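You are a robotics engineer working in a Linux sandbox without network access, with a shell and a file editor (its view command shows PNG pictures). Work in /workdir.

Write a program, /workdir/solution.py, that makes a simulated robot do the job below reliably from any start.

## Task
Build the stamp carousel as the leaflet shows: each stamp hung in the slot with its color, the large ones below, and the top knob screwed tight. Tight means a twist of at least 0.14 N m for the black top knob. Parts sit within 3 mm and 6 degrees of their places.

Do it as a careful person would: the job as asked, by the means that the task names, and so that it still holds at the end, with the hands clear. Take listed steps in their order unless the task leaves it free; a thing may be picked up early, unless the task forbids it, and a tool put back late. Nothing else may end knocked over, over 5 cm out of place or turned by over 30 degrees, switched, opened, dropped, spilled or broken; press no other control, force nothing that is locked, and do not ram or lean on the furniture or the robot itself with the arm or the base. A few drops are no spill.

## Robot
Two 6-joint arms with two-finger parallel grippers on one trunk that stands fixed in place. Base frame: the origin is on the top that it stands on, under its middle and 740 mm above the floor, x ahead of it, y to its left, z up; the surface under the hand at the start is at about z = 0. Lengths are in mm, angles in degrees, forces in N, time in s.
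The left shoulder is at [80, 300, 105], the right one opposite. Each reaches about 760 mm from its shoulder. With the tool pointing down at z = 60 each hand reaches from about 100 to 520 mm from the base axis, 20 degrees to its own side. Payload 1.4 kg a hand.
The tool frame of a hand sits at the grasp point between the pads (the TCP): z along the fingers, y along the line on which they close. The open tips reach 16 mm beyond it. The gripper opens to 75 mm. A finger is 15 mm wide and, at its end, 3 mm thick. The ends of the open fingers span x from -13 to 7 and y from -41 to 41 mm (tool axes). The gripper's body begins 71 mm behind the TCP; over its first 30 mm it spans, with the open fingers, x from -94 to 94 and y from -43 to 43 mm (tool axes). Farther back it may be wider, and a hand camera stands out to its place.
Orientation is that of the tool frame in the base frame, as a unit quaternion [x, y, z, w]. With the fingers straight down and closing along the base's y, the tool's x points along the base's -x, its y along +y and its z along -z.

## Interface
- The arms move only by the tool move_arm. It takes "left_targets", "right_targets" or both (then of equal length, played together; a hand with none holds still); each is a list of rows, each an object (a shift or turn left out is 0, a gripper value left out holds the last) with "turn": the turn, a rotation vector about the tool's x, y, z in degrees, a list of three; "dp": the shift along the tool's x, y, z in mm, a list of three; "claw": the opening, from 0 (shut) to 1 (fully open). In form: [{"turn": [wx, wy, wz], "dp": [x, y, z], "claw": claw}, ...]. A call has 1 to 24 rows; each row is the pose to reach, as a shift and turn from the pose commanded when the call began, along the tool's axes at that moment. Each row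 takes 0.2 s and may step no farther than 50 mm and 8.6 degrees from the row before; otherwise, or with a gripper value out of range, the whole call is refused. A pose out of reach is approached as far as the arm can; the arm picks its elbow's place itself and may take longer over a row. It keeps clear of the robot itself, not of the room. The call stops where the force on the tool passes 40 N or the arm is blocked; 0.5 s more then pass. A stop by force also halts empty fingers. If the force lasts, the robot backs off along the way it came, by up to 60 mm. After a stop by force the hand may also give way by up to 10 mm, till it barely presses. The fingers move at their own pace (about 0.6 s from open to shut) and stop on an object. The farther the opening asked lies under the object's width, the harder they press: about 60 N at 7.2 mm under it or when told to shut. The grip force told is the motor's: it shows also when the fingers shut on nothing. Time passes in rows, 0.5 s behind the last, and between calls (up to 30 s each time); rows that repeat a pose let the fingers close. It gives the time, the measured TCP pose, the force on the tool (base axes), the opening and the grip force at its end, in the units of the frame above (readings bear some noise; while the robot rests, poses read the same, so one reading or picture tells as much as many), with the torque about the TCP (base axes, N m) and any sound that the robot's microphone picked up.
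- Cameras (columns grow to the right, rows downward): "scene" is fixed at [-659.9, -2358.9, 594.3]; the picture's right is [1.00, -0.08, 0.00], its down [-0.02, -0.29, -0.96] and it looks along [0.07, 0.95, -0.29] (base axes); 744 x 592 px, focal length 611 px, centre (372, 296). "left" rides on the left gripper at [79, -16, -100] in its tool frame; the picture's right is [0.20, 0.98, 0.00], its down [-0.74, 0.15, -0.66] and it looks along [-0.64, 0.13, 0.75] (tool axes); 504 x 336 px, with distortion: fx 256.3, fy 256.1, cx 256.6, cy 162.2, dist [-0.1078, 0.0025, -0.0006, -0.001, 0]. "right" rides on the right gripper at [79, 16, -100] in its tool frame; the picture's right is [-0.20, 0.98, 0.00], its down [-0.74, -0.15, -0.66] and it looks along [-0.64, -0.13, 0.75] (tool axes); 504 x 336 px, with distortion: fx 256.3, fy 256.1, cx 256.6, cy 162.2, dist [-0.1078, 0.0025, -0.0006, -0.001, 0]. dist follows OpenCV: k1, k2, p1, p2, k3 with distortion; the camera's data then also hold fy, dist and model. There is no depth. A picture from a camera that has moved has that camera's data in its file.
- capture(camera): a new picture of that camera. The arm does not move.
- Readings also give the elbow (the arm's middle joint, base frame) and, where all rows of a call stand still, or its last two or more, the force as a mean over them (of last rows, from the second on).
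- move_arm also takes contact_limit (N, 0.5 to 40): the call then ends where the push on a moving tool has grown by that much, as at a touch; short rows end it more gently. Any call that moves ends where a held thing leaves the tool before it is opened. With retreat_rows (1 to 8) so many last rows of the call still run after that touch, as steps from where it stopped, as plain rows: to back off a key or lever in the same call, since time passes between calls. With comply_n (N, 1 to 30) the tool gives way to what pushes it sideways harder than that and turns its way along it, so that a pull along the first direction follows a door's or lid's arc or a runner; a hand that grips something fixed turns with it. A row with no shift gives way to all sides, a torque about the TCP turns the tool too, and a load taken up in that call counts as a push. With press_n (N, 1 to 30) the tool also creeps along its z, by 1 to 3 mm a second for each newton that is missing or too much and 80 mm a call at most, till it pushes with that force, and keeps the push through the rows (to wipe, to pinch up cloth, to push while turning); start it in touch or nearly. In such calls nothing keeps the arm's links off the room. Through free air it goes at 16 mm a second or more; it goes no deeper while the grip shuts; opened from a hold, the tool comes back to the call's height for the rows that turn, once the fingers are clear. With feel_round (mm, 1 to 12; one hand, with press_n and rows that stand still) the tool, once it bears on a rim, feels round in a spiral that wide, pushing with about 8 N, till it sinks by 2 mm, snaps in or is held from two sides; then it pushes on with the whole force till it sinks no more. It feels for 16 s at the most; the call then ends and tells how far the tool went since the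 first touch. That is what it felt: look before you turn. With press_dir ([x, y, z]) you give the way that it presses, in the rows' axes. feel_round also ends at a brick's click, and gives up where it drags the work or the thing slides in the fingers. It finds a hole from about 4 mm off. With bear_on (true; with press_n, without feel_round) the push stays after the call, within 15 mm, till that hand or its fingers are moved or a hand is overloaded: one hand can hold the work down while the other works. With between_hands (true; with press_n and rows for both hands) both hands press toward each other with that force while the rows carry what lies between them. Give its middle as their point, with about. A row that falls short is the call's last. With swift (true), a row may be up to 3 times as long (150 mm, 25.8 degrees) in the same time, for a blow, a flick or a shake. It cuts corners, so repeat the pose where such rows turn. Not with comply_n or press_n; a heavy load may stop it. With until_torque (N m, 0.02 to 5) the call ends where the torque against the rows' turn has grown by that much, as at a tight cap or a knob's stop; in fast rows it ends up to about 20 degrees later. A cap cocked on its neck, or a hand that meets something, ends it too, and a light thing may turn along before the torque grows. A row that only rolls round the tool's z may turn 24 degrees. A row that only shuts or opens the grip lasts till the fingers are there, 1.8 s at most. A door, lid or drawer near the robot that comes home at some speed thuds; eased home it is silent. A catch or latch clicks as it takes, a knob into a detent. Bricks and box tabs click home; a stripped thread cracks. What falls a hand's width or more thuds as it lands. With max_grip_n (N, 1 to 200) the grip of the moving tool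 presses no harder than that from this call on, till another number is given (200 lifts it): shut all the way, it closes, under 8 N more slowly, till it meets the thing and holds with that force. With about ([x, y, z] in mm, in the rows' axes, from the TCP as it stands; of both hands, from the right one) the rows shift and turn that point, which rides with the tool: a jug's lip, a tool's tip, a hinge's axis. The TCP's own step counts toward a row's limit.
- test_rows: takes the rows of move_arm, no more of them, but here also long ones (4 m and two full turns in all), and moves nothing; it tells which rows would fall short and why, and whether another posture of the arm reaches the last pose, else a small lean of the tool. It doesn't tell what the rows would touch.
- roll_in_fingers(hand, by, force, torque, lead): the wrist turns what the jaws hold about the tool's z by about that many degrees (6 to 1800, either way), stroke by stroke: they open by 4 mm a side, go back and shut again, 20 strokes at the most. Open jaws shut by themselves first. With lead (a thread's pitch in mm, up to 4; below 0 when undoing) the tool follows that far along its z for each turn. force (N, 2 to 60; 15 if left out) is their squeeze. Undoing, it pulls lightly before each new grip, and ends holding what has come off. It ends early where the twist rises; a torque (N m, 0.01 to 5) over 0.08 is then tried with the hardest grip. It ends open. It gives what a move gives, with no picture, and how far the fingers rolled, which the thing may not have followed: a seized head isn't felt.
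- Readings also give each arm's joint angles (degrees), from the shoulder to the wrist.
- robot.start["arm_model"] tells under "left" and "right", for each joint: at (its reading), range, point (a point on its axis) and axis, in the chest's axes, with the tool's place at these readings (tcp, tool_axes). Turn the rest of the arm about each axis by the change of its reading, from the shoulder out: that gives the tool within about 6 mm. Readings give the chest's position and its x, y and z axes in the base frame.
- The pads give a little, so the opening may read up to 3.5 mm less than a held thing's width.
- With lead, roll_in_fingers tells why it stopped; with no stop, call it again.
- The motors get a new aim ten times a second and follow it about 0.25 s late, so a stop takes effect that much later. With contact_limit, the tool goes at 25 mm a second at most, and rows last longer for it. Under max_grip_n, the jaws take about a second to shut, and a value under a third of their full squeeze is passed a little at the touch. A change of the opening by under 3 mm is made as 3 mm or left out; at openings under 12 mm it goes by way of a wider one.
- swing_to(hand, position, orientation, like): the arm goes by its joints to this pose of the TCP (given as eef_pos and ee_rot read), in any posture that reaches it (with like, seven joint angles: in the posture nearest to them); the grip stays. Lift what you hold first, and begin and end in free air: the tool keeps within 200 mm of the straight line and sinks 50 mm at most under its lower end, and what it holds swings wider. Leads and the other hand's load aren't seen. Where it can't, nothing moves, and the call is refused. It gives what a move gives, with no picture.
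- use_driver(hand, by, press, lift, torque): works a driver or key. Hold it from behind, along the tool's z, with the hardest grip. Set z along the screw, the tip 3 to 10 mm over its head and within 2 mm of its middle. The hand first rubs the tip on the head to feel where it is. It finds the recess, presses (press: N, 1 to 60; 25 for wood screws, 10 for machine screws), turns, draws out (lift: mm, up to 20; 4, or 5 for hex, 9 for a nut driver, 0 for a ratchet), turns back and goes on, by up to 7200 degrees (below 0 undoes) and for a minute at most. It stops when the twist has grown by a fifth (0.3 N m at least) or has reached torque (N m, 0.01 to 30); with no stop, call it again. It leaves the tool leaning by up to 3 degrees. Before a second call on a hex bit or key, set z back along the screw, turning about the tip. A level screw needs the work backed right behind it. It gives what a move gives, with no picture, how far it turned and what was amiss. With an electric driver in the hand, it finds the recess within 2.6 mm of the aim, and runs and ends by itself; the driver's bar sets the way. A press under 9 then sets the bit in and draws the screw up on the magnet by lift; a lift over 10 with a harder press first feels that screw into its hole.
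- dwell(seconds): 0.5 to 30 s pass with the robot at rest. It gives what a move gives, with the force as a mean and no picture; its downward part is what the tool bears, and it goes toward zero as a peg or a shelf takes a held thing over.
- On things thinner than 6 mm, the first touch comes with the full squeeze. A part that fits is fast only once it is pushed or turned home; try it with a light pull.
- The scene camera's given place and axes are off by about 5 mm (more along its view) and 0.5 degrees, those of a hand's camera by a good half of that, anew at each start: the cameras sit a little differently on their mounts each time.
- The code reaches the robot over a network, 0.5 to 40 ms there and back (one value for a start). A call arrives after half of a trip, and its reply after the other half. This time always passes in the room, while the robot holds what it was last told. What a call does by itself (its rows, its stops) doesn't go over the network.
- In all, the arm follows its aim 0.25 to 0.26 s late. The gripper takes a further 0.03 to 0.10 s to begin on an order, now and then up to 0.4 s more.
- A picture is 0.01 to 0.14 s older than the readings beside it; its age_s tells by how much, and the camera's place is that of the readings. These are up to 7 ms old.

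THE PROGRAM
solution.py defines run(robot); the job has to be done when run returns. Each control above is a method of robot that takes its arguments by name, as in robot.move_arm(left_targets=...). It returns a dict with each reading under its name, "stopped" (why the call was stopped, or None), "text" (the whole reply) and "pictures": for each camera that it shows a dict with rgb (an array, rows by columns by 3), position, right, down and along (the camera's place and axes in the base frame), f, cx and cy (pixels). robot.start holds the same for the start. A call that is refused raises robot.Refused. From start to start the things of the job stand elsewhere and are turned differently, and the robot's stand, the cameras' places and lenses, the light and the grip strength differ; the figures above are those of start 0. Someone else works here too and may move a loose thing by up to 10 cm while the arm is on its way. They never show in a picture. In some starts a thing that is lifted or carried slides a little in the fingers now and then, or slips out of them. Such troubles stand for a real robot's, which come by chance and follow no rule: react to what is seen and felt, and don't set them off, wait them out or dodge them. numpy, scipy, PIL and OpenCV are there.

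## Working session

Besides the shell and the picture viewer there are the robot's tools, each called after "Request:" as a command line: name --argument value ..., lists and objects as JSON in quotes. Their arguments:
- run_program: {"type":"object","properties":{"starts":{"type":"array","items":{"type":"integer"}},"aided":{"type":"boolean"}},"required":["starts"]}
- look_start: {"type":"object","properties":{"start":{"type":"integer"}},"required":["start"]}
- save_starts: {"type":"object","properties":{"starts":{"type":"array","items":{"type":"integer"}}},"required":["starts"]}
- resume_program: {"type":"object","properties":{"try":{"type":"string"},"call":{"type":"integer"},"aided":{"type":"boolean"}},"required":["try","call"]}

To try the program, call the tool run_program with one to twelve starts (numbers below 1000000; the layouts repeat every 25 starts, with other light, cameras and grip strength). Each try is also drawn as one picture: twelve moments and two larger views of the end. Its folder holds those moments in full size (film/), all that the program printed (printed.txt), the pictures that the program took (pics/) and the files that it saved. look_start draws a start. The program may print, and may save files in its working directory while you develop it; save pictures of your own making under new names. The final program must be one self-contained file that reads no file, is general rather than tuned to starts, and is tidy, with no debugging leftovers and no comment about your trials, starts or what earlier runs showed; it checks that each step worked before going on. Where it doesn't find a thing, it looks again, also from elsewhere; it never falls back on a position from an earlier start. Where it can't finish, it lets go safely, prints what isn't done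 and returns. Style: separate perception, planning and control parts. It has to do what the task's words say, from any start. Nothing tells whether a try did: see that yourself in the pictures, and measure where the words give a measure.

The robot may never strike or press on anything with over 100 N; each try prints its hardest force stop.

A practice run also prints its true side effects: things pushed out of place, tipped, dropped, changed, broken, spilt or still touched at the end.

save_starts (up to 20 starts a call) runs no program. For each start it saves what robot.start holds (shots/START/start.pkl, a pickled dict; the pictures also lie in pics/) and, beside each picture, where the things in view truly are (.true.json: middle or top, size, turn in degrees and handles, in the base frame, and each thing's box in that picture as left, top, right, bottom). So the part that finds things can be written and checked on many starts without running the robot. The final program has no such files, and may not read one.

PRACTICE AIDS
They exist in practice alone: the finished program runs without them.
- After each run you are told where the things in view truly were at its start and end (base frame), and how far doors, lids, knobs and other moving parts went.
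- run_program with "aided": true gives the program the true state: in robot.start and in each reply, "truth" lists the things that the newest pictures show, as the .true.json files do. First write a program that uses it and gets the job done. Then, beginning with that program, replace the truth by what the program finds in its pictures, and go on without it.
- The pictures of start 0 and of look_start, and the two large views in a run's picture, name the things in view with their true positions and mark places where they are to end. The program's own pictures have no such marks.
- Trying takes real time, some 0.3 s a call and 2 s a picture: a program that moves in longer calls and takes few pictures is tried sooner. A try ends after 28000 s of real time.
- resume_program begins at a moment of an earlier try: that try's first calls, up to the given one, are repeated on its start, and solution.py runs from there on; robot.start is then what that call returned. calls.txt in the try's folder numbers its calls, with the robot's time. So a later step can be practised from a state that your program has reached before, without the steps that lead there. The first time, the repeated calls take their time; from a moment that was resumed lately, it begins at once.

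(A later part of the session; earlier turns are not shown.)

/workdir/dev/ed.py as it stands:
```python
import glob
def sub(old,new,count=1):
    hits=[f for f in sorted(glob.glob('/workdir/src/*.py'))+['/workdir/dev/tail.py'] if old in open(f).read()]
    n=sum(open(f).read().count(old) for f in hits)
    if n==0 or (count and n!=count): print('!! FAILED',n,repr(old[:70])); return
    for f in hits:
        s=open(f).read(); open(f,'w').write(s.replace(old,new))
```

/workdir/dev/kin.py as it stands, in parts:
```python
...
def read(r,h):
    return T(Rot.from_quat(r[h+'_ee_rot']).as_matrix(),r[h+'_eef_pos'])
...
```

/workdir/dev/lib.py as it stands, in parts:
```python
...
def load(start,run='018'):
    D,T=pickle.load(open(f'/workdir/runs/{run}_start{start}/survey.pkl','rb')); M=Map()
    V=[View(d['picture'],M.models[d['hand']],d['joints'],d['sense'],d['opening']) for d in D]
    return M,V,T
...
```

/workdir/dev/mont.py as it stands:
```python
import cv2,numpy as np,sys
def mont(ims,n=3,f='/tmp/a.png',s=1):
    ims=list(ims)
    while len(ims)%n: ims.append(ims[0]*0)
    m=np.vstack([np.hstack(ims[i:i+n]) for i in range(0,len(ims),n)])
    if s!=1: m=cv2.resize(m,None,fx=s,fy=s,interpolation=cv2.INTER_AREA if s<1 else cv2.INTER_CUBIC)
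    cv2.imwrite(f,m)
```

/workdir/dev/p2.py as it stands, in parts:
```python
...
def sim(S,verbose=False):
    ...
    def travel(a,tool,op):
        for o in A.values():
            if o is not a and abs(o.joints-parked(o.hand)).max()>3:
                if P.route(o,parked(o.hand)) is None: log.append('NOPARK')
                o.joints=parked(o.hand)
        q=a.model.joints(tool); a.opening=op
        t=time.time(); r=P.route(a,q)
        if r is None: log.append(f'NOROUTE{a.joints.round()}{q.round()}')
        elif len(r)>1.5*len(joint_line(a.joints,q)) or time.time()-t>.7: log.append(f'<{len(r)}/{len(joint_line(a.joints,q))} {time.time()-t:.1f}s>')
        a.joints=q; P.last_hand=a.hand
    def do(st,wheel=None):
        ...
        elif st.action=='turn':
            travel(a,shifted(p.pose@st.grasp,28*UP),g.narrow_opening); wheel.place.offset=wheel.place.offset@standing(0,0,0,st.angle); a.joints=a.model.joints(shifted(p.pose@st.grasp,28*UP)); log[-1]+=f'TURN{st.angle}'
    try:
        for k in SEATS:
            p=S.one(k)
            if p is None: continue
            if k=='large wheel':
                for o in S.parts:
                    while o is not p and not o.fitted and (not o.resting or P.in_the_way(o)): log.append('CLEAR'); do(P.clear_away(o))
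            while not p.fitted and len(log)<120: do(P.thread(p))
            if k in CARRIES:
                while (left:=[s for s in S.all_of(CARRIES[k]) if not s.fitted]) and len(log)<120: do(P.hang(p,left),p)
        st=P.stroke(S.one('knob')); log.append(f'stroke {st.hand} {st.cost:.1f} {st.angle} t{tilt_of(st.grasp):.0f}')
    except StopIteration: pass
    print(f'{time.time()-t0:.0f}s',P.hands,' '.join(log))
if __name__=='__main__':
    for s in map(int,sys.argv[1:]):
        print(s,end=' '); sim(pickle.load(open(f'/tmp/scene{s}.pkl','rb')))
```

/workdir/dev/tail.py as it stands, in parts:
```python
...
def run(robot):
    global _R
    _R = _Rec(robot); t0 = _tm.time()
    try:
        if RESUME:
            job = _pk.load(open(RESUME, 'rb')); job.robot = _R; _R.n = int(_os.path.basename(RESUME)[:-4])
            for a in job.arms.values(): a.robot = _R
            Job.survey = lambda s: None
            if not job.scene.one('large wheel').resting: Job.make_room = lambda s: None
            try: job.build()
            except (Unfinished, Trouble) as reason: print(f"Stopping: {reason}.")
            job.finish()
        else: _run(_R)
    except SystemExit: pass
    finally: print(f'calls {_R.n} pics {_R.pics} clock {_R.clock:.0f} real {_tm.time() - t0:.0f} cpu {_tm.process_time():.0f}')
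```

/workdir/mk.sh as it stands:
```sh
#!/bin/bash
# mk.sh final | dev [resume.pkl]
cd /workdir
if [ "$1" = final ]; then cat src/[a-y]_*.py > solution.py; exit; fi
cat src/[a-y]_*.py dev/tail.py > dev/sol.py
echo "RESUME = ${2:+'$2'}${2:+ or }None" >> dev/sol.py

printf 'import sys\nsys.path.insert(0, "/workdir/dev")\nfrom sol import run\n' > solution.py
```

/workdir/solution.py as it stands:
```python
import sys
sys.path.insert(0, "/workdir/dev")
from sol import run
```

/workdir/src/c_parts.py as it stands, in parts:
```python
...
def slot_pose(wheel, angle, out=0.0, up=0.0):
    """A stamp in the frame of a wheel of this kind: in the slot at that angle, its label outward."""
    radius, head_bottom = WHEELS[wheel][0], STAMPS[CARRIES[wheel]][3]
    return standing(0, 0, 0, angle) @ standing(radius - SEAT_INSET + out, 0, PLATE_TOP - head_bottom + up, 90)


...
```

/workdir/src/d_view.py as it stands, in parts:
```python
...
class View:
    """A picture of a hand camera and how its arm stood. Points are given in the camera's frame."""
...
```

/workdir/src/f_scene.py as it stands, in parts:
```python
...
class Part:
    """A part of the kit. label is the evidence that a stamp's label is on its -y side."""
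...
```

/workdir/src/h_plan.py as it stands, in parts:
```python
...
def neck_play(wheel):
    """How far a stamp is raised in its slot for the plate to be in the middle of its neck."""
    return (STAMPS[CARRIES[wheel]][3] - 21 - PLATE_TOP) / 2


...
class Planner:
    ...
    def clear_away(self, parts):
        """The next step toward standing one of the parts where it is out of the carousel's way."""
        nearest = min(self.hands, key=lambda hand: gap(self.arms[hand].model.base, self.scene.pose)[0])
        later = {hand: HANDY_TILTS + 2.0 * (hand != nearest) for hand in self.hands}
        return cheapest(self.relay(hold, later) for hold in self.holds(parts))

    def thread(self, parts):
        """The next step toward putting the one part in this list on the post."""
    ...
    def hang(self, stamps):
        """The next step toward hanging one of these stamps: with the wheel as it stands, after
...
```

Request:
run_program --starts '[1,7,11,22]' --aided true

```text
start 1: the program crashed; ended at 444 s after 205 calls; force stops 0; side effects: none; picture: runs/025_start1/film.png
truly, at the start (base frame, mm): long wooden sleeve middle [399.0, 21.0, 33.0], turned 35.0 degrees; large stamp wheel middle [395.0, 345.0, 15.0], turned -85.0 degrees; large blue stamp middle [361.0, 571.0, 32.0], turned -74.0 degrees; large green stamp middle [200.0, 187.0, 32.0], turned 57.0 degrees; large pink stamp middle [375.0, 504.0, 32.0], turned 77.0 degrees; large teal stamp middle [216.0, -74.0, 32.0], turned 139.0 degrees; short wooden sleeve middle [491.0, 216.0, 23.0], turned 70.0 degrees; small stamp wheel middle [402.0, -100.0, 15.0], turned -17.0 degrees; small orange stamp middle [106.0, -112.0, 29.0], turned -84.0 degrees; small green stamp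 middle [241.0, 98.0, 29.0], turned 117.0 degrees; small red stamp middle [244.0, -3.0, 29.0], turned -15.0 degrees; small blue stamp middle [288.0, 36.0, 29.0], turned -68.0 degrees; small yellow stamp middle [473.0, 34.0, 29.0], turned 111.0 degrees; brass collar middle [460.0, 148.0, 4.0], turned 132.0 degrees; black top knob middle [129.0, 67.0, 15.0], turned 180.0 degrees; binder front cover middle [465.0, -296.0, 16.0], turned 0.0 degrees
truly, at the end (base frame, mm): long wooden sleeve middle [335.0, 140.0, 51.0], turned 69.0 degrees; large stamp wheel middle [335.0, 140.0, 98.0], turned -100.0 degrees; large blue stamp middle [361.0, 571.0, 32.0], turned -74.0 degrees; large green stamp middle [200.0, 187.0, 32.0], turned 57.0 degrees; large pink stamp middle [375.0, 504.0, 32.0], turned 77.0 degrees; large teal stamp middle [216.0, -74.0, 32.0], turned 139.0 degrees; small stamp wheel middle [402.0, -100.0, 15.0], turned -17.0 degrees; small orange stamp middle [106.0, -112.0, 29.0], turned -84.0 degrees; small green stamp middle [139.0, -26.0, 29.0], turned 121.0 degrees; small red stamp middle [244.0, -3.0, 29.0], turned -15.0 degrees; small blue stamp middle [288.0, 36.0, 29.0], turned -68.0 degrees; small yellow stamp middle [473.0, 34.0, 29.0], turned 111.0 degrees; black top knob middle [129.0, 67.0, 15.0], turned 180.0 degrees; yellow tab card middle [297.0, -382.0, 14.0], turned 0.0 degrees; green tab card middle [297.0, -296.0, 14.0], turned 0.0 degrees; card rest middle [290.0, -382.0, 7.0], turned -90.0 degrees
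n_module_as_main
  File "<frozen runpy>", line 88, in _run_code
  File "/workdir/dev/sol.py", line 2467, in run
    else: _run(_R)
          ~~~~^^^^
  File "/workdir/dev/sol.py", line 2356, in run
    job.build()
    ~~~~~~~~~^^
  File "/workdir/dev/sol.py", line 2384, in g
    r = f(s, *a, **k)
  File "/workdir/dev/sol.py", line 2334, in build
    self.fit(CARRIES[kind], self.planner.hang)
    ~~~~~~~~^^^^^^^^^^^^^^^^^^^^^^^^^^^^^^^^^^
  File "/workdir/dev/sol.py", line 2323, in fit
    self.persist(pending, lambda parts: self.advance(parts, plan), 6 + 2 * COUNTS[kind])
    ~~~~~~~~~~~~^^^^^^^^^^^^^^^^^^^^^^^^^^^^^^^^^^^^^^^^^^^^^^^^^^^^^^^^^^^^^^^^^^^^^^^^
  File "/workdir/dev/sol.py", line 2303, in persist
    act(parts)
    ~~~^^^^^^^
  File "/workdir/dev/sol.py", line 2323, in <lambda>
    self.persist(pending, lambda parts: self.advance(parts, plan), 6 + 2 * COUNTS[kind])
                                        ~~~~~~~~~~~~^^^^^^^^^^^^^
  File "/workdir/dev/sol.py", line 2384, in g
    r = f(s, *a, **k)
  File "/workdir/dev/sol.py", line 2384, in g
    r = f(s, *a, **k)
  File "/workdir/dev/sol.py", line 2288, in advance
    return self.perform(plan(parts))
                        ~~~~^^^^^^^
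  File "/workdir/dev/sol.py", line 1583, in hang
    steps = [hold.step(hanging(hold.hand, hold.part, 0), "slot") for hold in holds]
                       ~~~~~~~^^^^^^^^^^^^^^^^^^^^^^^^^
  File "/workdir/dev/sol.py", line 1575, in hanging
    return sum(table(hand, (self.notch(wheel, stamp) + shift) % count))
               ~~~~~^^^^^^^^^^^^^^^^^^^^^^^^^^^^^^^^^^^^^^^^^^^^^^^^^^
  File "/workdir/dev/sol.py", line 1571, in table
    costs, room = self.slot_costs(hand, wheel, yaw_of(wheel.pose) + notch * TURN_STEP, usual)
                  ~~~~~~~~~~~~~~~^^^^^^^^^^^^^^^^^^^^^^^^^^^^^^^^^^^^^^^^^^^^^^^^^^^^^^^^^^^^
  File "/workdir/dev/sol.py", line 1484, in slot_costs
    passage = np.concatenate([way[:2], turned @ slot_pose(kind, 0, [24, 12], neck_play(kind))])
                                                ~~~~~~~~~^^^^^^^^^^^^^^^^^^^^^^^^^^^^^^^^^^^^
  File "/workdir/dev/sol.py", line 357, in slot_pose
    return standing(0, 0, 0, angle) @ standing(radius - SEAT_INSET + out, 0, PLATE_TOP - head_bottom + up, 90)
                                               ~~~~~~~~~~~~~~~~~~~~^~~~~
TypeError: unsupported operand type(s) for +: 'float' and 'list'

start 7: the program crashed; ended at 348 s after 173 calls; force stops 0; side effects: none; picture: runs/025_start7/film.png
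truly, at the start (base frame, mm): long wooden sleeve middle [513.0, 421.0, 33.0], turned 117.0 degrees; large stamp wheel middle [407.0, 865.0, 15.0], turned 88.0 degrees; large red stamp middle [365.0, 667.0, 32.0], turned -15.0 degrees; large blue stamp middle [156.0, 401.0, 32.0], turned 75.0 degrees; large yellow stamp middle [218.0, 611.0, 32.0], turned -89.0 degrees; large purple stamp middle [67.0, 616.0, 32.0], turned 124.0 degrees; large green stamp middle [72.0, 744.0, 32.0], turned -13.0 degrees; large pink stamp middle [285.0, 593.0, 32.0], turned -148.0 degrees; large teal stamp middle [365.0, 540.0, 32.0], turned -120.0 degrees; large orange stamp middle [215.0, 475.0, 32.0], turned 100.0 degrees; short wooden sleeve middle [431.0, 680.0, 23.0], turned -49.0 degrees; small stamp wheel middle [328.0, 275.0, 15.0], turned -89.0 degrees; small black stamp middle [153.0, 179.0, 29.0], turned -65.0 degrees; small orange stamp middle [359.0, 140.0, 29.0], turned -162.0 degrees; small green stamp middle [190.0, 319.0, 29.0], turned -11.0 degrees; small red stamp middle [510.0, 377.0, 29.0], turned 81.0 degrees
truly, at the end (base frame, mm): long wooden sleeve middle [335.0, 440.0, 51.0], turned 72.0 degrees; large stamp wheel middle [334.0, 440.0, 98.0], turned 59.0 degrees; large red stamp middle [365.0, 667.0, 32.0], turned -15.0 degrees; large blue stamp middle [156.0, 401.0, 32.0], turned 75.0 degrees; large yellow stamp middle [218.0, 611.0, 32.0], turned -89.0 degrees; large purple stamp middle [67.0, 616.0, 32.0], turned 124.0 degrees; large green stamp middle [72.0, 744.0, 32.0], turned -13.0 degrees; large pink stamp middle [285.0, 593.0, 32.0], turned -148.0 degrees; large teal stamp middle [213.0, 715.0, 32.0], turned -67.0 degrees; large orange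 stamp middle [215.0, 475.0, 32.0], turned 100.0 degrees; short wooden sleeve middle [431.0, 680.0, 23.0], turned -49.0 degrees; small stamp wheel middle [268.0, 221.0, 15.0], turned -100.0 degrees; small black stamp middle [153.0, 179.0, 29.0], turned -65.0 degrees; small green stamp middle [190.0, 319.0, 29.0], turned -11.0 degrees; small blue stamp middle [111.0, 558.0, 29.0], turned 86.0 degrees; small yellow stamp middle [494.0, 491.0, 29.0], turned 165.0 degrees
n_module_as_main
  File "<frozen runpy>", line 88, in _run_code
  File "/workdir/dev/sol.py", line 2467, in run
    else: _run(_R)
          ~~~~^^^^
  File "/workdir/dev/sol.py", line 2356, in run
    job.build()
    ~~~~~~~~~^^
  File "/workdir/dev/sol.py", line 2384, in g
    r = f(s, *a, **k)
  File "/workdir/dev/sol.py", line 2334, in build
    self.fit(CARRIES[kind], self.planner.hang)
    ~~~~~~~~^^^^^^^^^^^^^^^^^^^^^^^^^^^^^^^^^^
  File "/workdir/dev/sol.py", line 2323, in fit
    self.persist(pending, lambda parts: self.advance(parts, plan), 6 + 2 * COUNTS[kind])
    ~~~~~~~~~~~~^^^^^^^^^^^^^^^^^^^^^^^^^^^^^^^^^^^^^^^^^^^^^^^^^^^^^^^^^^^^^^^^^^^^^^^^
  File "/workdir/dev/sol.py", line 2303, in persist
    act(parts)
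    ~~~^^^^^^^
  File "/workdir/dev/sol.py", line 2323, in <lambda>
    self.persist(pending, lambda parts: self.advance(parts, plan), 6 + 2 * COUNTS[kind])
                                        ~~~~~~~~~~~~^^^^^^^^^^^^^
  File "/workdir/dev/sol.py", line 2384, in g
    r = f(s, *a, **k)
  File "/workdir/dev/sol.py", line 2384, in g
    r = f(s, *a, **k)
  File "/workdir/dev/sol.py", line 2288, in advance
    return self.perform(plan(parts))
                        ~~~~^^^^^^^
  File "/workdir/dev/sol.py", line 1583, in hang
    steps = [hold.step(hanging(hold.hand, hold.part, 0), "slot") for hold in holds]
                       ~~~~~~~^^^^^^^^^^^^^^^^^^^^^^^^^
  File "/workdir/dev/sol.py", line 1575, in hanging
    return sum(table(hand, (self.notch(wheel, stamp) + shift) % count))
               ~~~~~^^^^^^^^^^^^^^^^^^^^^^^^^^^^^^^^^^^^^^^^^^^^^^^^^^
  File "/workdir/dev/sol.py", line 1571, in table
    costs, room = self.slot_costs(hand, wheel, yaw_of(wheel.pose) + notch * TURN_STEP, usual)
                  ~~~~~~~~~~~~~~~^^^^^^^^^^^^^^^^^^^^^^^^^^^^^^^^^^^^^^^^^^^^^^^^^^^^^^^^^^^^
  File "/workdir/dev/sol.py", line 1484, in slot_costs
    passage = np.concatenate([way[:2], turned @ slot_pose(kind, 0, [24, 12], neck_play(kind))])
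                                                ~~~~~~~~~^^^^^^^^^^^^^^^^^^^^^^^^^^^^^^^^^^^^
  File "/workdir/dev/sol.py", line 357, in slot_pose
    return standing(0, 0, 0, angle) @ standing(radius - SEAT_INSET + out, 0, PLATE_TOP - head_bottom + up, 90)
                                               ~~~~~~~~~~~~~~~~~~~~^~~~~
TypeError: unsupported operand type(s) for +: 'float' and 'list'

start 11: the program crashed; ended at 372 s after 181 calls; force stops 0; side effects: none; picture: runs/025_start11/film.png
truly, at the start (base frame, mm): long wooden sleeve middle [504.0, -325.0, 33.0], turned 65.0 degrees; large stamp wheel middle [421.0, 55.0, 15.0], turned -50.0 degrees; large red stamp middle [203.0, 70.0, 32.0], turned 149.0 degrees; large yellow stamp middle [205.0, 153.0, 32.0], turned -178.0 degrees; large purple stamp middle [339.0, 261.0, 32.0], turned 158.0 degrees; large green stamp middle [410.0, 248.0, 32.0], turned -102.0 degrees; large pink stamp middle [65.0, -153.0, 32.0], turned 63.0 degrees; large teal stamp middle [229.0, 264.0, 32.0], turned 41.0 degrees; large orange stamp middle [169.0, -183.0, 32.0], turned -150.0 degrees; short wooden sleeve middle [360.0, -290.0, 23.0], turned -120.0 degrees; small stamp wheel middle [422.0, -456.0, 15.0], turned -175.0 degrees; small black stamp middle [158.0, -392.0, 29.0], turned 109.0 degrees; small orange stamp middle [264.0, -371.0, 29.0], turned -71.0 degrees; small green stamp middle [233.0, -187.0, 29.0], turned 92.0 degrees; small red stamp middle [132.0, -324.0, 29.0], turned -164.0 degrees; small yellow stamp middle [272.0, -279.0, 29.0], turned -169.0 degrees
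truly, at the end (base frame, mm): long wooden sleeve middle [335.0, -160.0, 51.0], turned 91.0 degrees; large stamp wheel middle [335.0, -160.0, 98.0], turned -44.0 degrees; large red stamp middle [203.0, 70.0, 32.0], turned 149.0 degrees; large blue stamp middle [235.0, 13.0, 32.0], turned -42.0 degrees; large yellow stamp middle [205.0, 153.0, 32.0], turned -178.0 degrees; large purple stamp middle [339.0, 261.0, 32.0], turned 158.0 degrees; large green stamp middle [410.0, 248.0, 32.0], turned -102.0 degrees; large pink stamp middle [65.0, -153.0, 32.0], turned 63.0 degrees; large teal stamp middle [229.0, 264.0, 32.0], turned 41.0 degrees; large orange stamp middle [169.0, -183.0, 32.0], turned -150.0 degrees; short wooden sleeve middle [360.0, -290.0, 23.0], turned -120.0 degrees; small stamp wheel middle [422.0, -456.0, 15.0], turned -175.0 degrees; small black stamp middle [158.0, -392.0, 29.0], turned 109.0 degrees; small orange stamp middle [264.0, -371.0, 29.0], turned -71.0 degrees; small green stamp middle [426.0, -319.0, 29.0], turned 39.0 degrees; small red stamp middle [132.0, -324.0, 29.0], turned -164.0 degrees
n_module_as_main
  File "<frozen runpy>", line 88, in _run_code
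  File "/workdir/dev/sol.py", line 2467, in run
    else: _run(_R)
          ~~~~^^^^
  File "/workdir/dev/sol.py", line 2356, in run
    job.build()
    ~~~~~~~~~^^
  File "/workdir/dev/sol.py", line 2384, in g
    r = f(s, *a, **k)
  File "/workdir/dev/sol.py", line 2334, in build
    self.fit(CARRIES[kind], self.planner.hang)
    ~~~~~~~~^^^^^^^^^^^^^^^^^^^^^^^^^^^^^^^^^^
  File "/workdir/dev/sol.py", line 2323, in fit
    self.persist(pending, lambda parts: self.advance(parts, plan), 6 + 2 * COUNTS[kind])
    ~~~~~~~~~~~~^^^^^^^^^^^^^^^^^^^^^^^^^^^^^^^^^^^^^^^^^^^^^^^^^^^^^^^^^^^^^^^^^^^^^^^^
  File "/workdir/dev/sol.py", line 2303, in persist
    act(parts)
    ~~~^^^^^^^
  File "/workdir/dev/sol.py", line 2323, in <lambda>
    self.persist(pending, lambda parts: self.advance(parts, plan), 6 + 2 * COUNTS[kind])
                                        ~~~~~~~~~~~~^^^^^^^^^^^^^
  File "/workdir/dev/sol.py", line 2384, in g
    r = f(s, *a, **k)
  File "/workdir/dev/sol.py", line 2384, in g
    r = f(s, *a, **k)
  File "/workdir/dev/sol.py", line 2288, in advance
    return self.perform(plan(parts))
                        ~~~~^^^^^^^
  File "/workdir/dev/sol.py", line 1583, in hang
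    steps = [hold.step(hanging(hold.hand, hold.part, 0), "slot") for hold in holds]
                       ~~~~~~~^^^^^^^^^^^^^^^^^^^^^^^^^
  File "/workdir/dev/sol.py", line 1575, in hanging
    return sum(table(hand, (self.notch(wheel, stamp) + shift) % count))
               ~~~~~^^^^^^^^^^^^^^^^^^^^^^^^^^^^^^^^^^^^^^^^^^^^^^^^^^
  File "/workdir/dev/sol.py", line 1571, in table
    costs, room = self.slot_costs(hand, wheel, yaw_of(wheel.pose) + notch * TURN_STEP, usual)
                  ~~~~~~~~~~~~~~~^^^^^^^^^^^^^^^^^^^^^^^^^^^^^^^^^^^^^^^^^^^^^^^^^^^^^^^^^^^^
  File "/workdir/dev/sol.py", line 1484, in slot_costs
    passage = np.concatenate([way[:2], turned @ slot_pose(kind, 0, [24, 12], neck_play(kind))])
                                                ~~~~~~~~~^^^^^^^^^^^^^^^^^^^^^^^^^^^^^^^^^^^^
  File "/workdir/dev/sol.py", line 357, in slot_pose
    return standing(0, 0, 0, angle) @ standing(radius - SEAT_INSET + out, 0, PLATE_TOP - head_bottom + up, 90)
                                               ~~~~~~~~~~~~~~~~~~~~^~~~~
TypeError: unsupported operand type(s) for +: 'float' and 'list'

start 22: the program crashed; ended at 416 s after 206 calls; force stops 0; side effects: none; picture: runs/025_start22/film.png
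truly, at the start (base frame, mm): long wooden sleeve middle [491.0, 51.0, 33.0], turned -157.0 degrees; large stamp wheel middle [450.0, 475.0, 15.0], turned -70.0 degrees; large red stamp middle [175.0, 524.0, 32.0], turned -144.0 degrees; large blue stamp middle [292.0, 466.0, 32.0], turned -36.0 degrees; large yellow stamp middle [286.0, 585.0, 32.0], turned -124.0 degrees; large purple stamp middle [217.0, 455.0, 32.0], turned -14.0 degrees; large green stamp middle [295.0, 359.0, 32.0], turned 84.0 degrees; large pink stamp middle [238.0, 526.0, 32.0], turned 14.0 degrees; large teal stamp middle [119.0, 644.0, 32.0], turned -140.0 degrees; large orange stamp middle [24.0, 443.0, 32.0], turned 106.0 degrees; short wooden sleeve middle [305.0, 118.0, 23.0], turned 164.0 degrees; small stamp wheel middle [363.0, -8.0, 15.0], turned 178.0 degrees; small black stamp middle [142.0, 171.0, 29.0], turned -150.0 degrees; small orange stamp middle [501.0, 285.0, 29.0], turned -116.0 degrees; small green stamp middle [154.0, 374.0, 29.0], turned 96.0 degrees; small red stamp middle [226.0, 17.0, 29.0], turned 106.0 degrees
truly, at the end (base frame, mm): long wooden sleeve middle [335.0, 240.0, 51.0], turned -146.0 degrees; large stamp wheel middle [335.0, 240.0, 98.0], turned -99.0 degrees; large red stamp middle [175.0, 524.0, 32.0], turned -144.0 degrees; large blue stamp middle [292.0, 466.0, 32.0], turned -36.0 degrees; large yellow stamp middle [286.0, 585.0, 32.0], turned -124.0 degrees; large purple stamp middle [217.0, 455.0, 32.0], turned -14.0 degrees; large green stamp middle [295.0, 359.0, 32.0], turned 84.0 degrees; large pink stamp middle [238.0, 526.0, 32.0], turned 14.0 degrees; large teal stamp middle [119.0, 644.0, 32.0], turned -140.0 degrees; large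 orange stamp middle [24.0, 443.0, 32.0], turned 106.0 degrees; short wooden sleeve middle [305.0, 118.0, 23.0], turned 164.0 degrees; small stamp wheel middle [363.0, -8.0, 15.0], turned 178.0 degrees; small black stamp middle [142.0, 171.0, 29.0], turned -150.0 degrees; small orange stamp middle [501.0, 285.0, 29.0], turned -116.0 degrees; small red stamp middle [226.0, 17.0, 29.0], turned 106.0 degrees; small blue stamp middle [138.0, 61.0, 29.0], turned 51.0 degrees
n_module_as_main
  File "<frozen runpy>", line 88, in _run_code
  File "/workdir/dev/sol.py", line 2467, in run
    else: _run(_R)
          ~~~~^^^^
  File "/workdir/dev/sol.py", line 2356, in run
    job.build()
    ~~~~~~~~~^^
  File "/workdir/dev/sol.py", line 2384, in g
    r = f(s, *a, **k)
  File "/workdir/dev/sol.py", line 2334, in build
    self.fit(CARRIES[kind], self.planner.hang)
    ~~~~~~~~^^^^^^^^^^^^^^^^^^^^^^^^^^^^^^^^^^
  File "/workdir/dev/sol.py", line 2323, in fit
    self.persist(pending, lambda parts: self.advance(parts, plan), 6 + 2 * COUNTS[kind])
    ~~~~~~~~~~~~^^^^^^^^^^^^^^^^^^^^^^^^^^^^^^^^^^^^^^^^^^^^^^^^^^^^^^^^^^^^^^^^^^^^^^^^
  File "/workdir/dev/sol.py", line 2303, in persist
    act(parts)
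    ~~~^^^^^^^
  File "/workdir/dev/sol.py", line 2323, in <lambda>
    self.persist(pending, lambda parts: self.advance(parts, plan), 6 + 2 * COUNTS[kind])
                                        ~~~~~~~~~~~~^^^^^^^^^^^^^
  File "/workdir/dev/sol.py", line 2384, in g
    r = f(s, *a, **k)
  File "/workdir/dev/sol.py", line 2384, in g
    r = f(s, *a, **k)
  File "/workdir/dev/sol.py", line 2288, in advance
    return self.perform(plan(parts))
                        ~~~~^^^^^^^
  File "/workdir/dev/sol.py", line 1583, in hang
    steps = [hold.step(hanging(hold.hand, hold.part, 0), "slot") for hold in holds]
                       ~~~~~~~^^^^^^^^^^^^^^^^^^^^^^^^^
  File "/workdir/dev/sol.py", line 1575, in hanging
    return sum(table(hand, (self.notch(wheel, stamp) + shift) % count))
               ~~~~~^^^^^^^^^^^^^^^^^^^^^^^^^^^^^^^^^^^^^^^^^^^^^^^^^^
  File "/workdir/dev/sol.py", line 1571, in table
    costs, room = self.slot_costs(hand, wheel, yaw_of(wheel.pose) + notch * TURN_STEP, usual)
                  ~~~~~~~~~~~~~~~^^^^^^^^^^^^^^^^^^^^^^^^^^^^^^^^^^^^^^^^^^^^^^^^^^^^^^^^^^^^
  File "/workdir/dev/sol.py", line 1484, in slot_costs
    passage = np.concatenate([way[:2], turned @ slot_pose(kind, 0, [24, 12], neck_play(kind))])
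                                                ~~~~~~~~~^^^^^^^^^^^^^^^^^^^^^^^^^^^^^^^^^^^^
  File "/workdir/dev/sol.py", line 357, in slot_pose
    return standing(0, 0, 0, angle) @ standing(radius - SEAT_INSET + out, 0, PLATE_TOP - head_bottom + up, 90)
                                               ~~~~~~~~~~~~~~~~~~~~^~~~~
TypeError: unsupported operand type(s) for +: 'float' and 'list'
```

```bash
cd /workdir && python3 - <<'E'
import sys; sys.path.insert(0,'/workdir/dev')
from ed import sub
sub("slot_pose(kind, 0, [24, 12], neck_play(kind))","slot_pose(kind, 0, np.array([24, 12]), neck_play(kind))")
sub("    except SystemExit: pass\n","    except SystemExit: pass\n    except Exception:\n        import traceback; open('crash.txt', 'w').write(traceback.format_exc()); print('CRASH', *traceback.format_exc().splitlines()[-4:])\n")
s=open('dev/p2.py').read()
s=s.replace("P.last_hand=a.hand","P.last=(a.hand,tool)").replace("P.clear_away(o)","P.clear_away([o])").replace("P.thread(p)","P.thread([p])").replace("P.hang(p,left)","P.hang(left)")
s=s.replace("sim(pickle.load(open(f'/tmp/scene{s}.pkl','rb')))","sim(fresh(s))").replace("if __name__","""def fresh(s):
    if s<100: S=pickle.load(open(f'/tmp/scene{s}.pkl','rb'))
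    for p in S.parts: p.__dict__={**Part(p.kind,p.place).__dict__,**{k:v for k,v in p.__dict__.items() if k in('color','dots','label')}}
    return S
if __name__""")
open('dev/p2.py','w').write(s)
E
ls /tmp/scene*.pkl; cd dev && timeout 500 python3 p2.py 6 11 7 2>&1 | cut -c1-1100; cd ../runs; for s in 1 7 11 22; do echo == $s; sed 's/  */ /g' 025_start$s/trace.txt | grep -E "TAKE|POST|TABLE|TROUBLE|READ|refind|STOP|SURVEY|tapped" | cut -c1-105; done
```

```text
/tmp/scene104.pkl
/tmp/scene107.pkl
/tmp/scene108.pkl
/tmp/scene111.pkl
/tmp/scene113.pkl
/tmp/scene121.pkl
/tmp/scene122.pkl
/tmp/scene124.pkl
6 Traceback (most recent call last):
  File "/workdir/dev/p2.py", line 50, in <module>
    print(s,end=' '); sim(fresh(s))
                          ~~~~~^^^
  File "/workdir/dev/p2.py", line 45, in fresh
    if s<100: S=pickle.load(open(f'/tmp/scene{s}.pkl','rb'))
                            ~~~~^^^^^^^^^^^^^^^^^^^^^^^^^^^
FileNotFoundError: [Errno 2] No such file or directory: '/tmp/scene6.pkl'
== 1
[117 p40 260s] SURVEY large wheel[398. 342.]5/0.0 small wheel[ 400. -103.]-18/0.0 foot[336. 137.]-1/0.0 k
[117 p40 260s] TAKE right long sleeve cost 1.4 tilt 60 way 0 ang 0.0 [398.2 18.4 0. ]
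[126 p42 282s] POST right long sleeve cost 0.3 tilt 61 way 0 ang 0.0 [ 0. 0. 18.]
[147 p47 331s] tapped in [ -0.1 0.7 196.6]
[159 p49 358s] TAKE right small green stamp cost 4.5 tilt 25 way 0 ang 0.0 [241.1 96.6 0. ]
[168 p51 377s] TABLE right small green stamp cost 4.5 tilt 25 way 0 ang 0.0 [140. -22.5 0. ]
[176 p53 390s] TAKE left large wheel cost 3.5 tilt 46 way 0 ang 0.0 [398. 342.3 0. ]
[185 p55 408s] POST left large wheel cost 2.8 tilt 46 way 0 ang 0.0 [ 0. 0. 96.9]
[190 p56 420s] tapped in [ -1.8 0.7 195.5]
[202 p58 440s] READ_LABEL large blue stamp
[205 p59 444s] refind large blue stamp (20, 0.66) True [0.5 1. ] 2 label 1.3
== 7
[77 p27 164s] SURVEY large wheel[393. 870.]-1/0.0 small wheel[318. 279.]-28/0.0 foot[324. 445.]0/0.0 knob
[77 p27 164s] TAKE left long sleeve cost 1.0 tilt 60 way 0 ang 0.0 [501.8 427.1 0. ]
[86 p29 184s] POST left long sleeve cost 0.3 tilt 59 way 0 ang 0.0 [ 0. 0. 18.]
[94 p31 200s] tapped in [ -1.1 0.4 198.2]
[106 p33 227s] TAKE left small wheel cost 4.5 tilt 0 way 0 ang 0.0 [318.4 279.2 0. ]
[114 p35 243s] TABLE left small wheel cost 4.5 tilt -0 way 0 ang 0.0 [260. 224.6 0. ]
[122 p37 256s] TAKE left large teal stamp cost 4.5 tilt 33 way 0 ang 0.0 [353.6 545.4 0. ]
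[130 p39 272s] TABLE left large teal stamp cost 4.5 tilt 31 way 0 ang 0.0 [200. 719.5 0. ]
[138 p41 285s] TAKE left large wheel cost 3.9 tilt 46 way 1 ang 0.0 [392.4 870. 0. ]
[145 p42 299s] TROUBLE the fingers did not get round the large wheel
[145 p42 299s] TAKE left large wheel cost 5.4 tilt 46 way 1 ang 0.0 [392.2 870.1 0. ]
[154 p44 313s] POST left large wheel cost 3.1 tilt 46 way 0 ang 0.0 [ 0. 0. 110.8]
[158 p45 323s] tapped in [ -1.6 -0.2 198. ]
[170 p47 344s] READ_LABEL large purple stamp
[173 p48 348s] refind large purple stamp (20, 0.66) True [1.5 3. ] -2 label 2.1
== 11
[75 p29 152s] SURVEY small wheel[ 418. -460.]5/0.0 large wheel[422. 50.]-5/0.0 foot[ 333. -163.]1/0.0 kno
[75 p29 152s] TAKE right long sleeve cost 0.6 tilt 60 way 0 ang 0.0 [ 500.8 -330.7 0. ]
[84 p31 187s] POST right long sleeve cost 0.2 tilt 60 way 0 ang 0.0 [ 0. 0. 18.]
[96 p34 210s] tapped in [ -0.7 0.2 206.8]
[108 p36 237s] TAKE right collar cost 4.6 tilt 12 way 0 ang 0.0 [ 436.4 -132.3 0. ]
[116 p38 254s] TABLE right collar cost 4.7 tilt 7 way 0 ang 0.0 [ 335. -368. 0.]
[124 p40 269s] READ_LABEL small green stamp
[127 p41 273s] refind small green stamp (20, 0.66) False [0. 0.] 0 label 0.4
[127 p41 273s] refind small black stamp (125, 0.7) False [0. 0.] 0 label 0.4
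[127 p41 273s] refind small red stamp (125, 0.7) False [0. 0.] 0 label 1.5
[127 p41 273s] refind small black stamp (125, 0.7) False [0. 0.] 0 label 0.4
[127 p41 273s] refind small red stamp (125, 0.7) False [0. 0.] 0 label 1.5
[127 p41 273s] READ_LABEL small green stamp
[130 p42 278s] refind small green stamp (20, 0.66) False [0. 0.] 0 label 0.4
[130 p42 278s] TAKE right small green stamp cost 4.5 tilt 12 way 0 ang 0.0 [ 230.9 -189.1 0. ]
[138 p44 293s] TABLE right small green stamp cost 4.5 tilt 11 way 0 ang 0.0 [ 425. -323. 0.]
[146 p46 308s] TAKE right large wheel cost 3.0 tilt -30 way 0 ang 0.0 [421.5 50.4 0. ]
[156 p48 327s] POST right large wheel cost 1.4 tilt -30 way 0 ang 0.0 [ 0. 0. 83.]
[160 p49 337s] tapped in [ -0.2 -0.1 198.8]
[172 p51 361s] READ_LABEL large teal stamp
[175 p52 366s] refind large teal stamp (20, 0.66) True [ 1.1 -2.2] -1 label 1.9
[175 p52 366s] READ_LABEL large yellow stamp
[178 p53 369s] refind large yellow stamp (20, 0.66) True [0.8 0.9] -1 label 0.0
[178 p53 369s] READ_LABEL large yellow stamp
[181 p54 372s] refind large yellow stamp (20, 0.66) True [ 0.1 -2.1] 1 label 1.2
== 22
[123 p41 248s] refind large wheel (125, 0.7) False [0. 0.] 0 label 0.0
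[123 p41 248s] refind knob (125, 0.7) False [0. 0.] 0 label 0.0
[123 p41 248s] SURVEY small wheel[365. -17.]-3/0.0 large wheel[463. 465.]19/0.0 foot[344. 231.]-3/0.0 col
[123 p41 248s] TAKE left long sleeve cost 0.5 tilt 60 way 0 ang 0.0 [493.5 38.2 0. ]
[132 p43 272s] POST left long sleeve cost 0.1 tilt 60 way 0 ang 0.0 [ 0. 0. 18.]
[148 p47 303s] tapped in [ -1.6 1.2 198. ]
[160 p49 329s] TAKE left small blue stamp cost 4.6 tilt 25 way 0 ang 0.0 [452.3 252.5 0. ]
[168 p51 345s] TABLE left small blue stamp cost 4.5 tilt 25 way 0 ang 0.0 [140. 55.6 0. ]
[177 p53 362s] TAKE left large wheel cost 3.0 tilt 46 way 0 ang 0.0 [462.7 464.3 0. ]
[186 p55 380s] POST left large wheel cost 3.1 tilt 46 way 0 ang 0.0 [ 0. 0. 96.9]
[191 p56 392s] tapped in [ -3.6 1.4 196.6]
[203 p58 412s] READ_LABEL large yellow stamp
[206 p59 416s] refind large yellow stamp (20, 0.66) True [2.3 0.9] -0 label 1.9
```

```bash
cd /workdir && cat >> dev/lib.py <<'E'
class _Rec: pass
sys.modules['sol']=sys.modules[__name__]
def picture(run,index):
    import json
    fs=[f for f in sorted(glob.glob(run+'/pics/*.png'),key=lambda f:int(f.split('/')[-1].split('_')[0])) if not f.split('/')[-1].startswith('000')]
    f=fs[index-1]; d=json.load(open(f[:-3]+'json')); d['rgb']=cv2.imread(f)[...,::-1]; return d
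def records(pattern,names=None):
    for run in sorted(glob.glob(f'/workdir/runs/{pattern}')):
        if not os.path.exists(run+'/rec.pkl'): continue
        f=open(run+'/rec.pkl','rb')
        while True:
            try: name,index,hand,joints,sense,opening,S,k,flag,truth=pickle.load(f)
            except EOFError: break
            if names and name not in names: continue
            for q in S.parts: q.shape=SHAPES[q.kind]
            yield dict(run=run,name=name,index=index,S=S,part=S.parts[k],flag=flag,truth=truth,view=lambda:View(picture(run,index),S.map.models[hand],joints,sense,opening))
def true_of(T,p):
    n={'large wheel':'large stamp wheel','small wheel':'small stamp wheel'}.get(p.kind,str(p))
    return T.get(n) or next((t for k,t in T.items() if all(w in k for w in str(p).split())),None)
E
python3 - <<'E'
s=open('/workdir/dev/p2.py').read()
s=s.replace("    if s<100: S=pickle.load(open(f'/tmp/scene{s}.pkl','rb'))\n","""    if os.path.exists(f'/tmp/scene{s}.pkl'): S=pickle.load(open(f'/tmp/scene{s}.pkl','rb'))
    else: S=pickle.load(open(min(glob.glob(sorted(glob.glob(f'/workdir/runs/*_start{s}/st'))[-1]+'/*'),key=lambda f:int(f.split('/')[-1][:-4])),'rb')).scene
""")
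open('/workdir/dev/p2.py','w').write(s)
E
cd dev; cat ../runs/025_start1/pics/010_left.json | tr -d ' \n' | cut -c1-400; echo; timeout 550 python3 p2.py 11 7 22 2>&1 | cut -c1-1300
```

```text
{"position":[100.3,11.3,402.4],"right":[-0.8226,0.3869,-0.4168],"down":[0.228,0.8957,0.3815],"along":[0.521,0.2189,-0.8251],"f":256.3,"cx":256.6,"cy":162.2,"fy":256.1,"dist":[-0.1078,0.0025,-0.0006,-0.001,0],"model":"radial","age_s":0.023}

11 25s ['left', 'right'] taR1.0[long slee t60] poR0.2 CLEAR taR4.6[collar t12] CLEAR taR4.6RELAY CLEAR taR4.5[small gre t12] CLEAR taR4.5RELAY taR3.0[large whe t46] poR3.0drop14 taL0.5[large gre t25] slL0.1 taL0.2[large pur t25] slL0.1 taL0.7[large tea t33] slL0.5 taR0.9[large red t25] slR0.1 taR1.6[large pin t25] <88/52 0.1s> slR0.4 taL1.9[large yel t40] slL1.1 taR2.8[large blu t25 w2] slR0.6 <86/50 0.0s> tuR1.8TURN-105 taR0.2[large ora t25] slR0.1 taR0.4[short sle t33] <63/36 0.1s> poR0.0 taR0.0[small whe t33] poR0.0 taR0.4[small ora t25] slR0.2 taR1.0[small yel t33] slR0.8 taR1.4[small gre t25] slR1.4 tuR2.4TURN105 taR0.2[small blu t25] slR0.1 tuR2.9 <36/23 0.0s>TURN105 taR0.8[small bla t33] slR0.5 taR8.6[small red t-15 w4] taR5.1RELAY taR0.0[small red t25] slR0.0 taR0.1[collar t33] poR0.1 taR0.2[knob t33] <46/28 0.0s> poR0.2 stroke right -1.7 -90 t40
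7 20s ['left', 'right'] taL1.4[long slee t60] poL0.1 CLEAR taL4.5[small whe t12] CLEAR taL4.5RELAY CLEAR taL4.5[large tea t25] <37/21 0.0s> CLEAR taL4.5RELAY taL3.9[large whe t46 w1] poL3.0drop14 taL0.3[large gre t25] slL0.3 taL2.0[large pin t12] slL0.5 <87/51 0.0s> taL2.3[large pur t33] <86/54 0.0s> slL1.1 tuL1.6 <54/31 0.0s>TURN-15 taL0.1[large yel t25] slL0.1 tuL2.0 <53/22 0.0s>TURN120 taL0.3[large tea t25] <55/36 0.0s> slL0.3 taL1.4[large blu t12] slL1.2 tuL1.9TURN45 taL0.3[large red t25] slL0.3 tuL3.5 <52/29 0.0s>TURN90 taL1.9[large ora t12] slL0.9 <76/28 0.2s> taL0.0[short sle t33] poL0.0 taL0.0[small whe t33] poL0.0 <49/30 0.0s> taL0.6[small bla t25] slL0.2 taL1.3[small blu t25] slL0.8 taL2.5[small red t25] slL0.4 tuL2.2TURN75 taL0.4[small ora t25] slL0.2 tuL2.1 <40/19 0.0s>TURN90 taL0.2[small gre t25] slL0.1 tuL2.4TURN75 taL0.7[small yel t25] slL0.1 taL0.3[collar t25] poL0.1 taL0.4[knob t33] poL0.2 stroke left -1.7 -80 t40
22 13s ['left', 'right'] taL0.9[long slee t60] poL0.1 CLEAR taL4.5[small blu t25] CLEAR taL4.5RELAY taL3.0[large whe t46] <78/47 0.0s> poL3.0 <52/33 0.0s>drop14 taL0.8[large pin t25] slL0.4 taL1.0[large ora t25] slL0.5 taL1.0[large blu t25] slL0.6 taL1.9[large gre t12] slL0.7 taL2.2[large yel t33] slL2.1 taL2.6[large tea t33 w2] slL0.8 taL2.7[large red t12 w2] slL0.7 tuL2.1 <36/19 0.0s>TURN-105 taL0.4[large pur t25] <50/23 0.0s> slL0.2 taL0.8[short sle t46] poL0.0 taL0.0[small whe t40] poL0.0 taL0.6[small red t33] slL0.6 taL0.7[small blu t25] slL0.2 <75/45 0.0s> taL0.8[small yel t33] slL0.8 taL1.0[small bla t25] slL0.6 tuL2.7 <36/11 0.0s>TURN-60 taL0.9[small ora t33] slL0.7 taL0.9[small gre t25] slL0.2 taL0.1[collar t33] poL0.1 taL0.9[knob t33] poL0.4 stroke left -1.3 -90 t46
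```

```bash
cd /workdir && ./mk.sh dev
```

```text
(no output)
```

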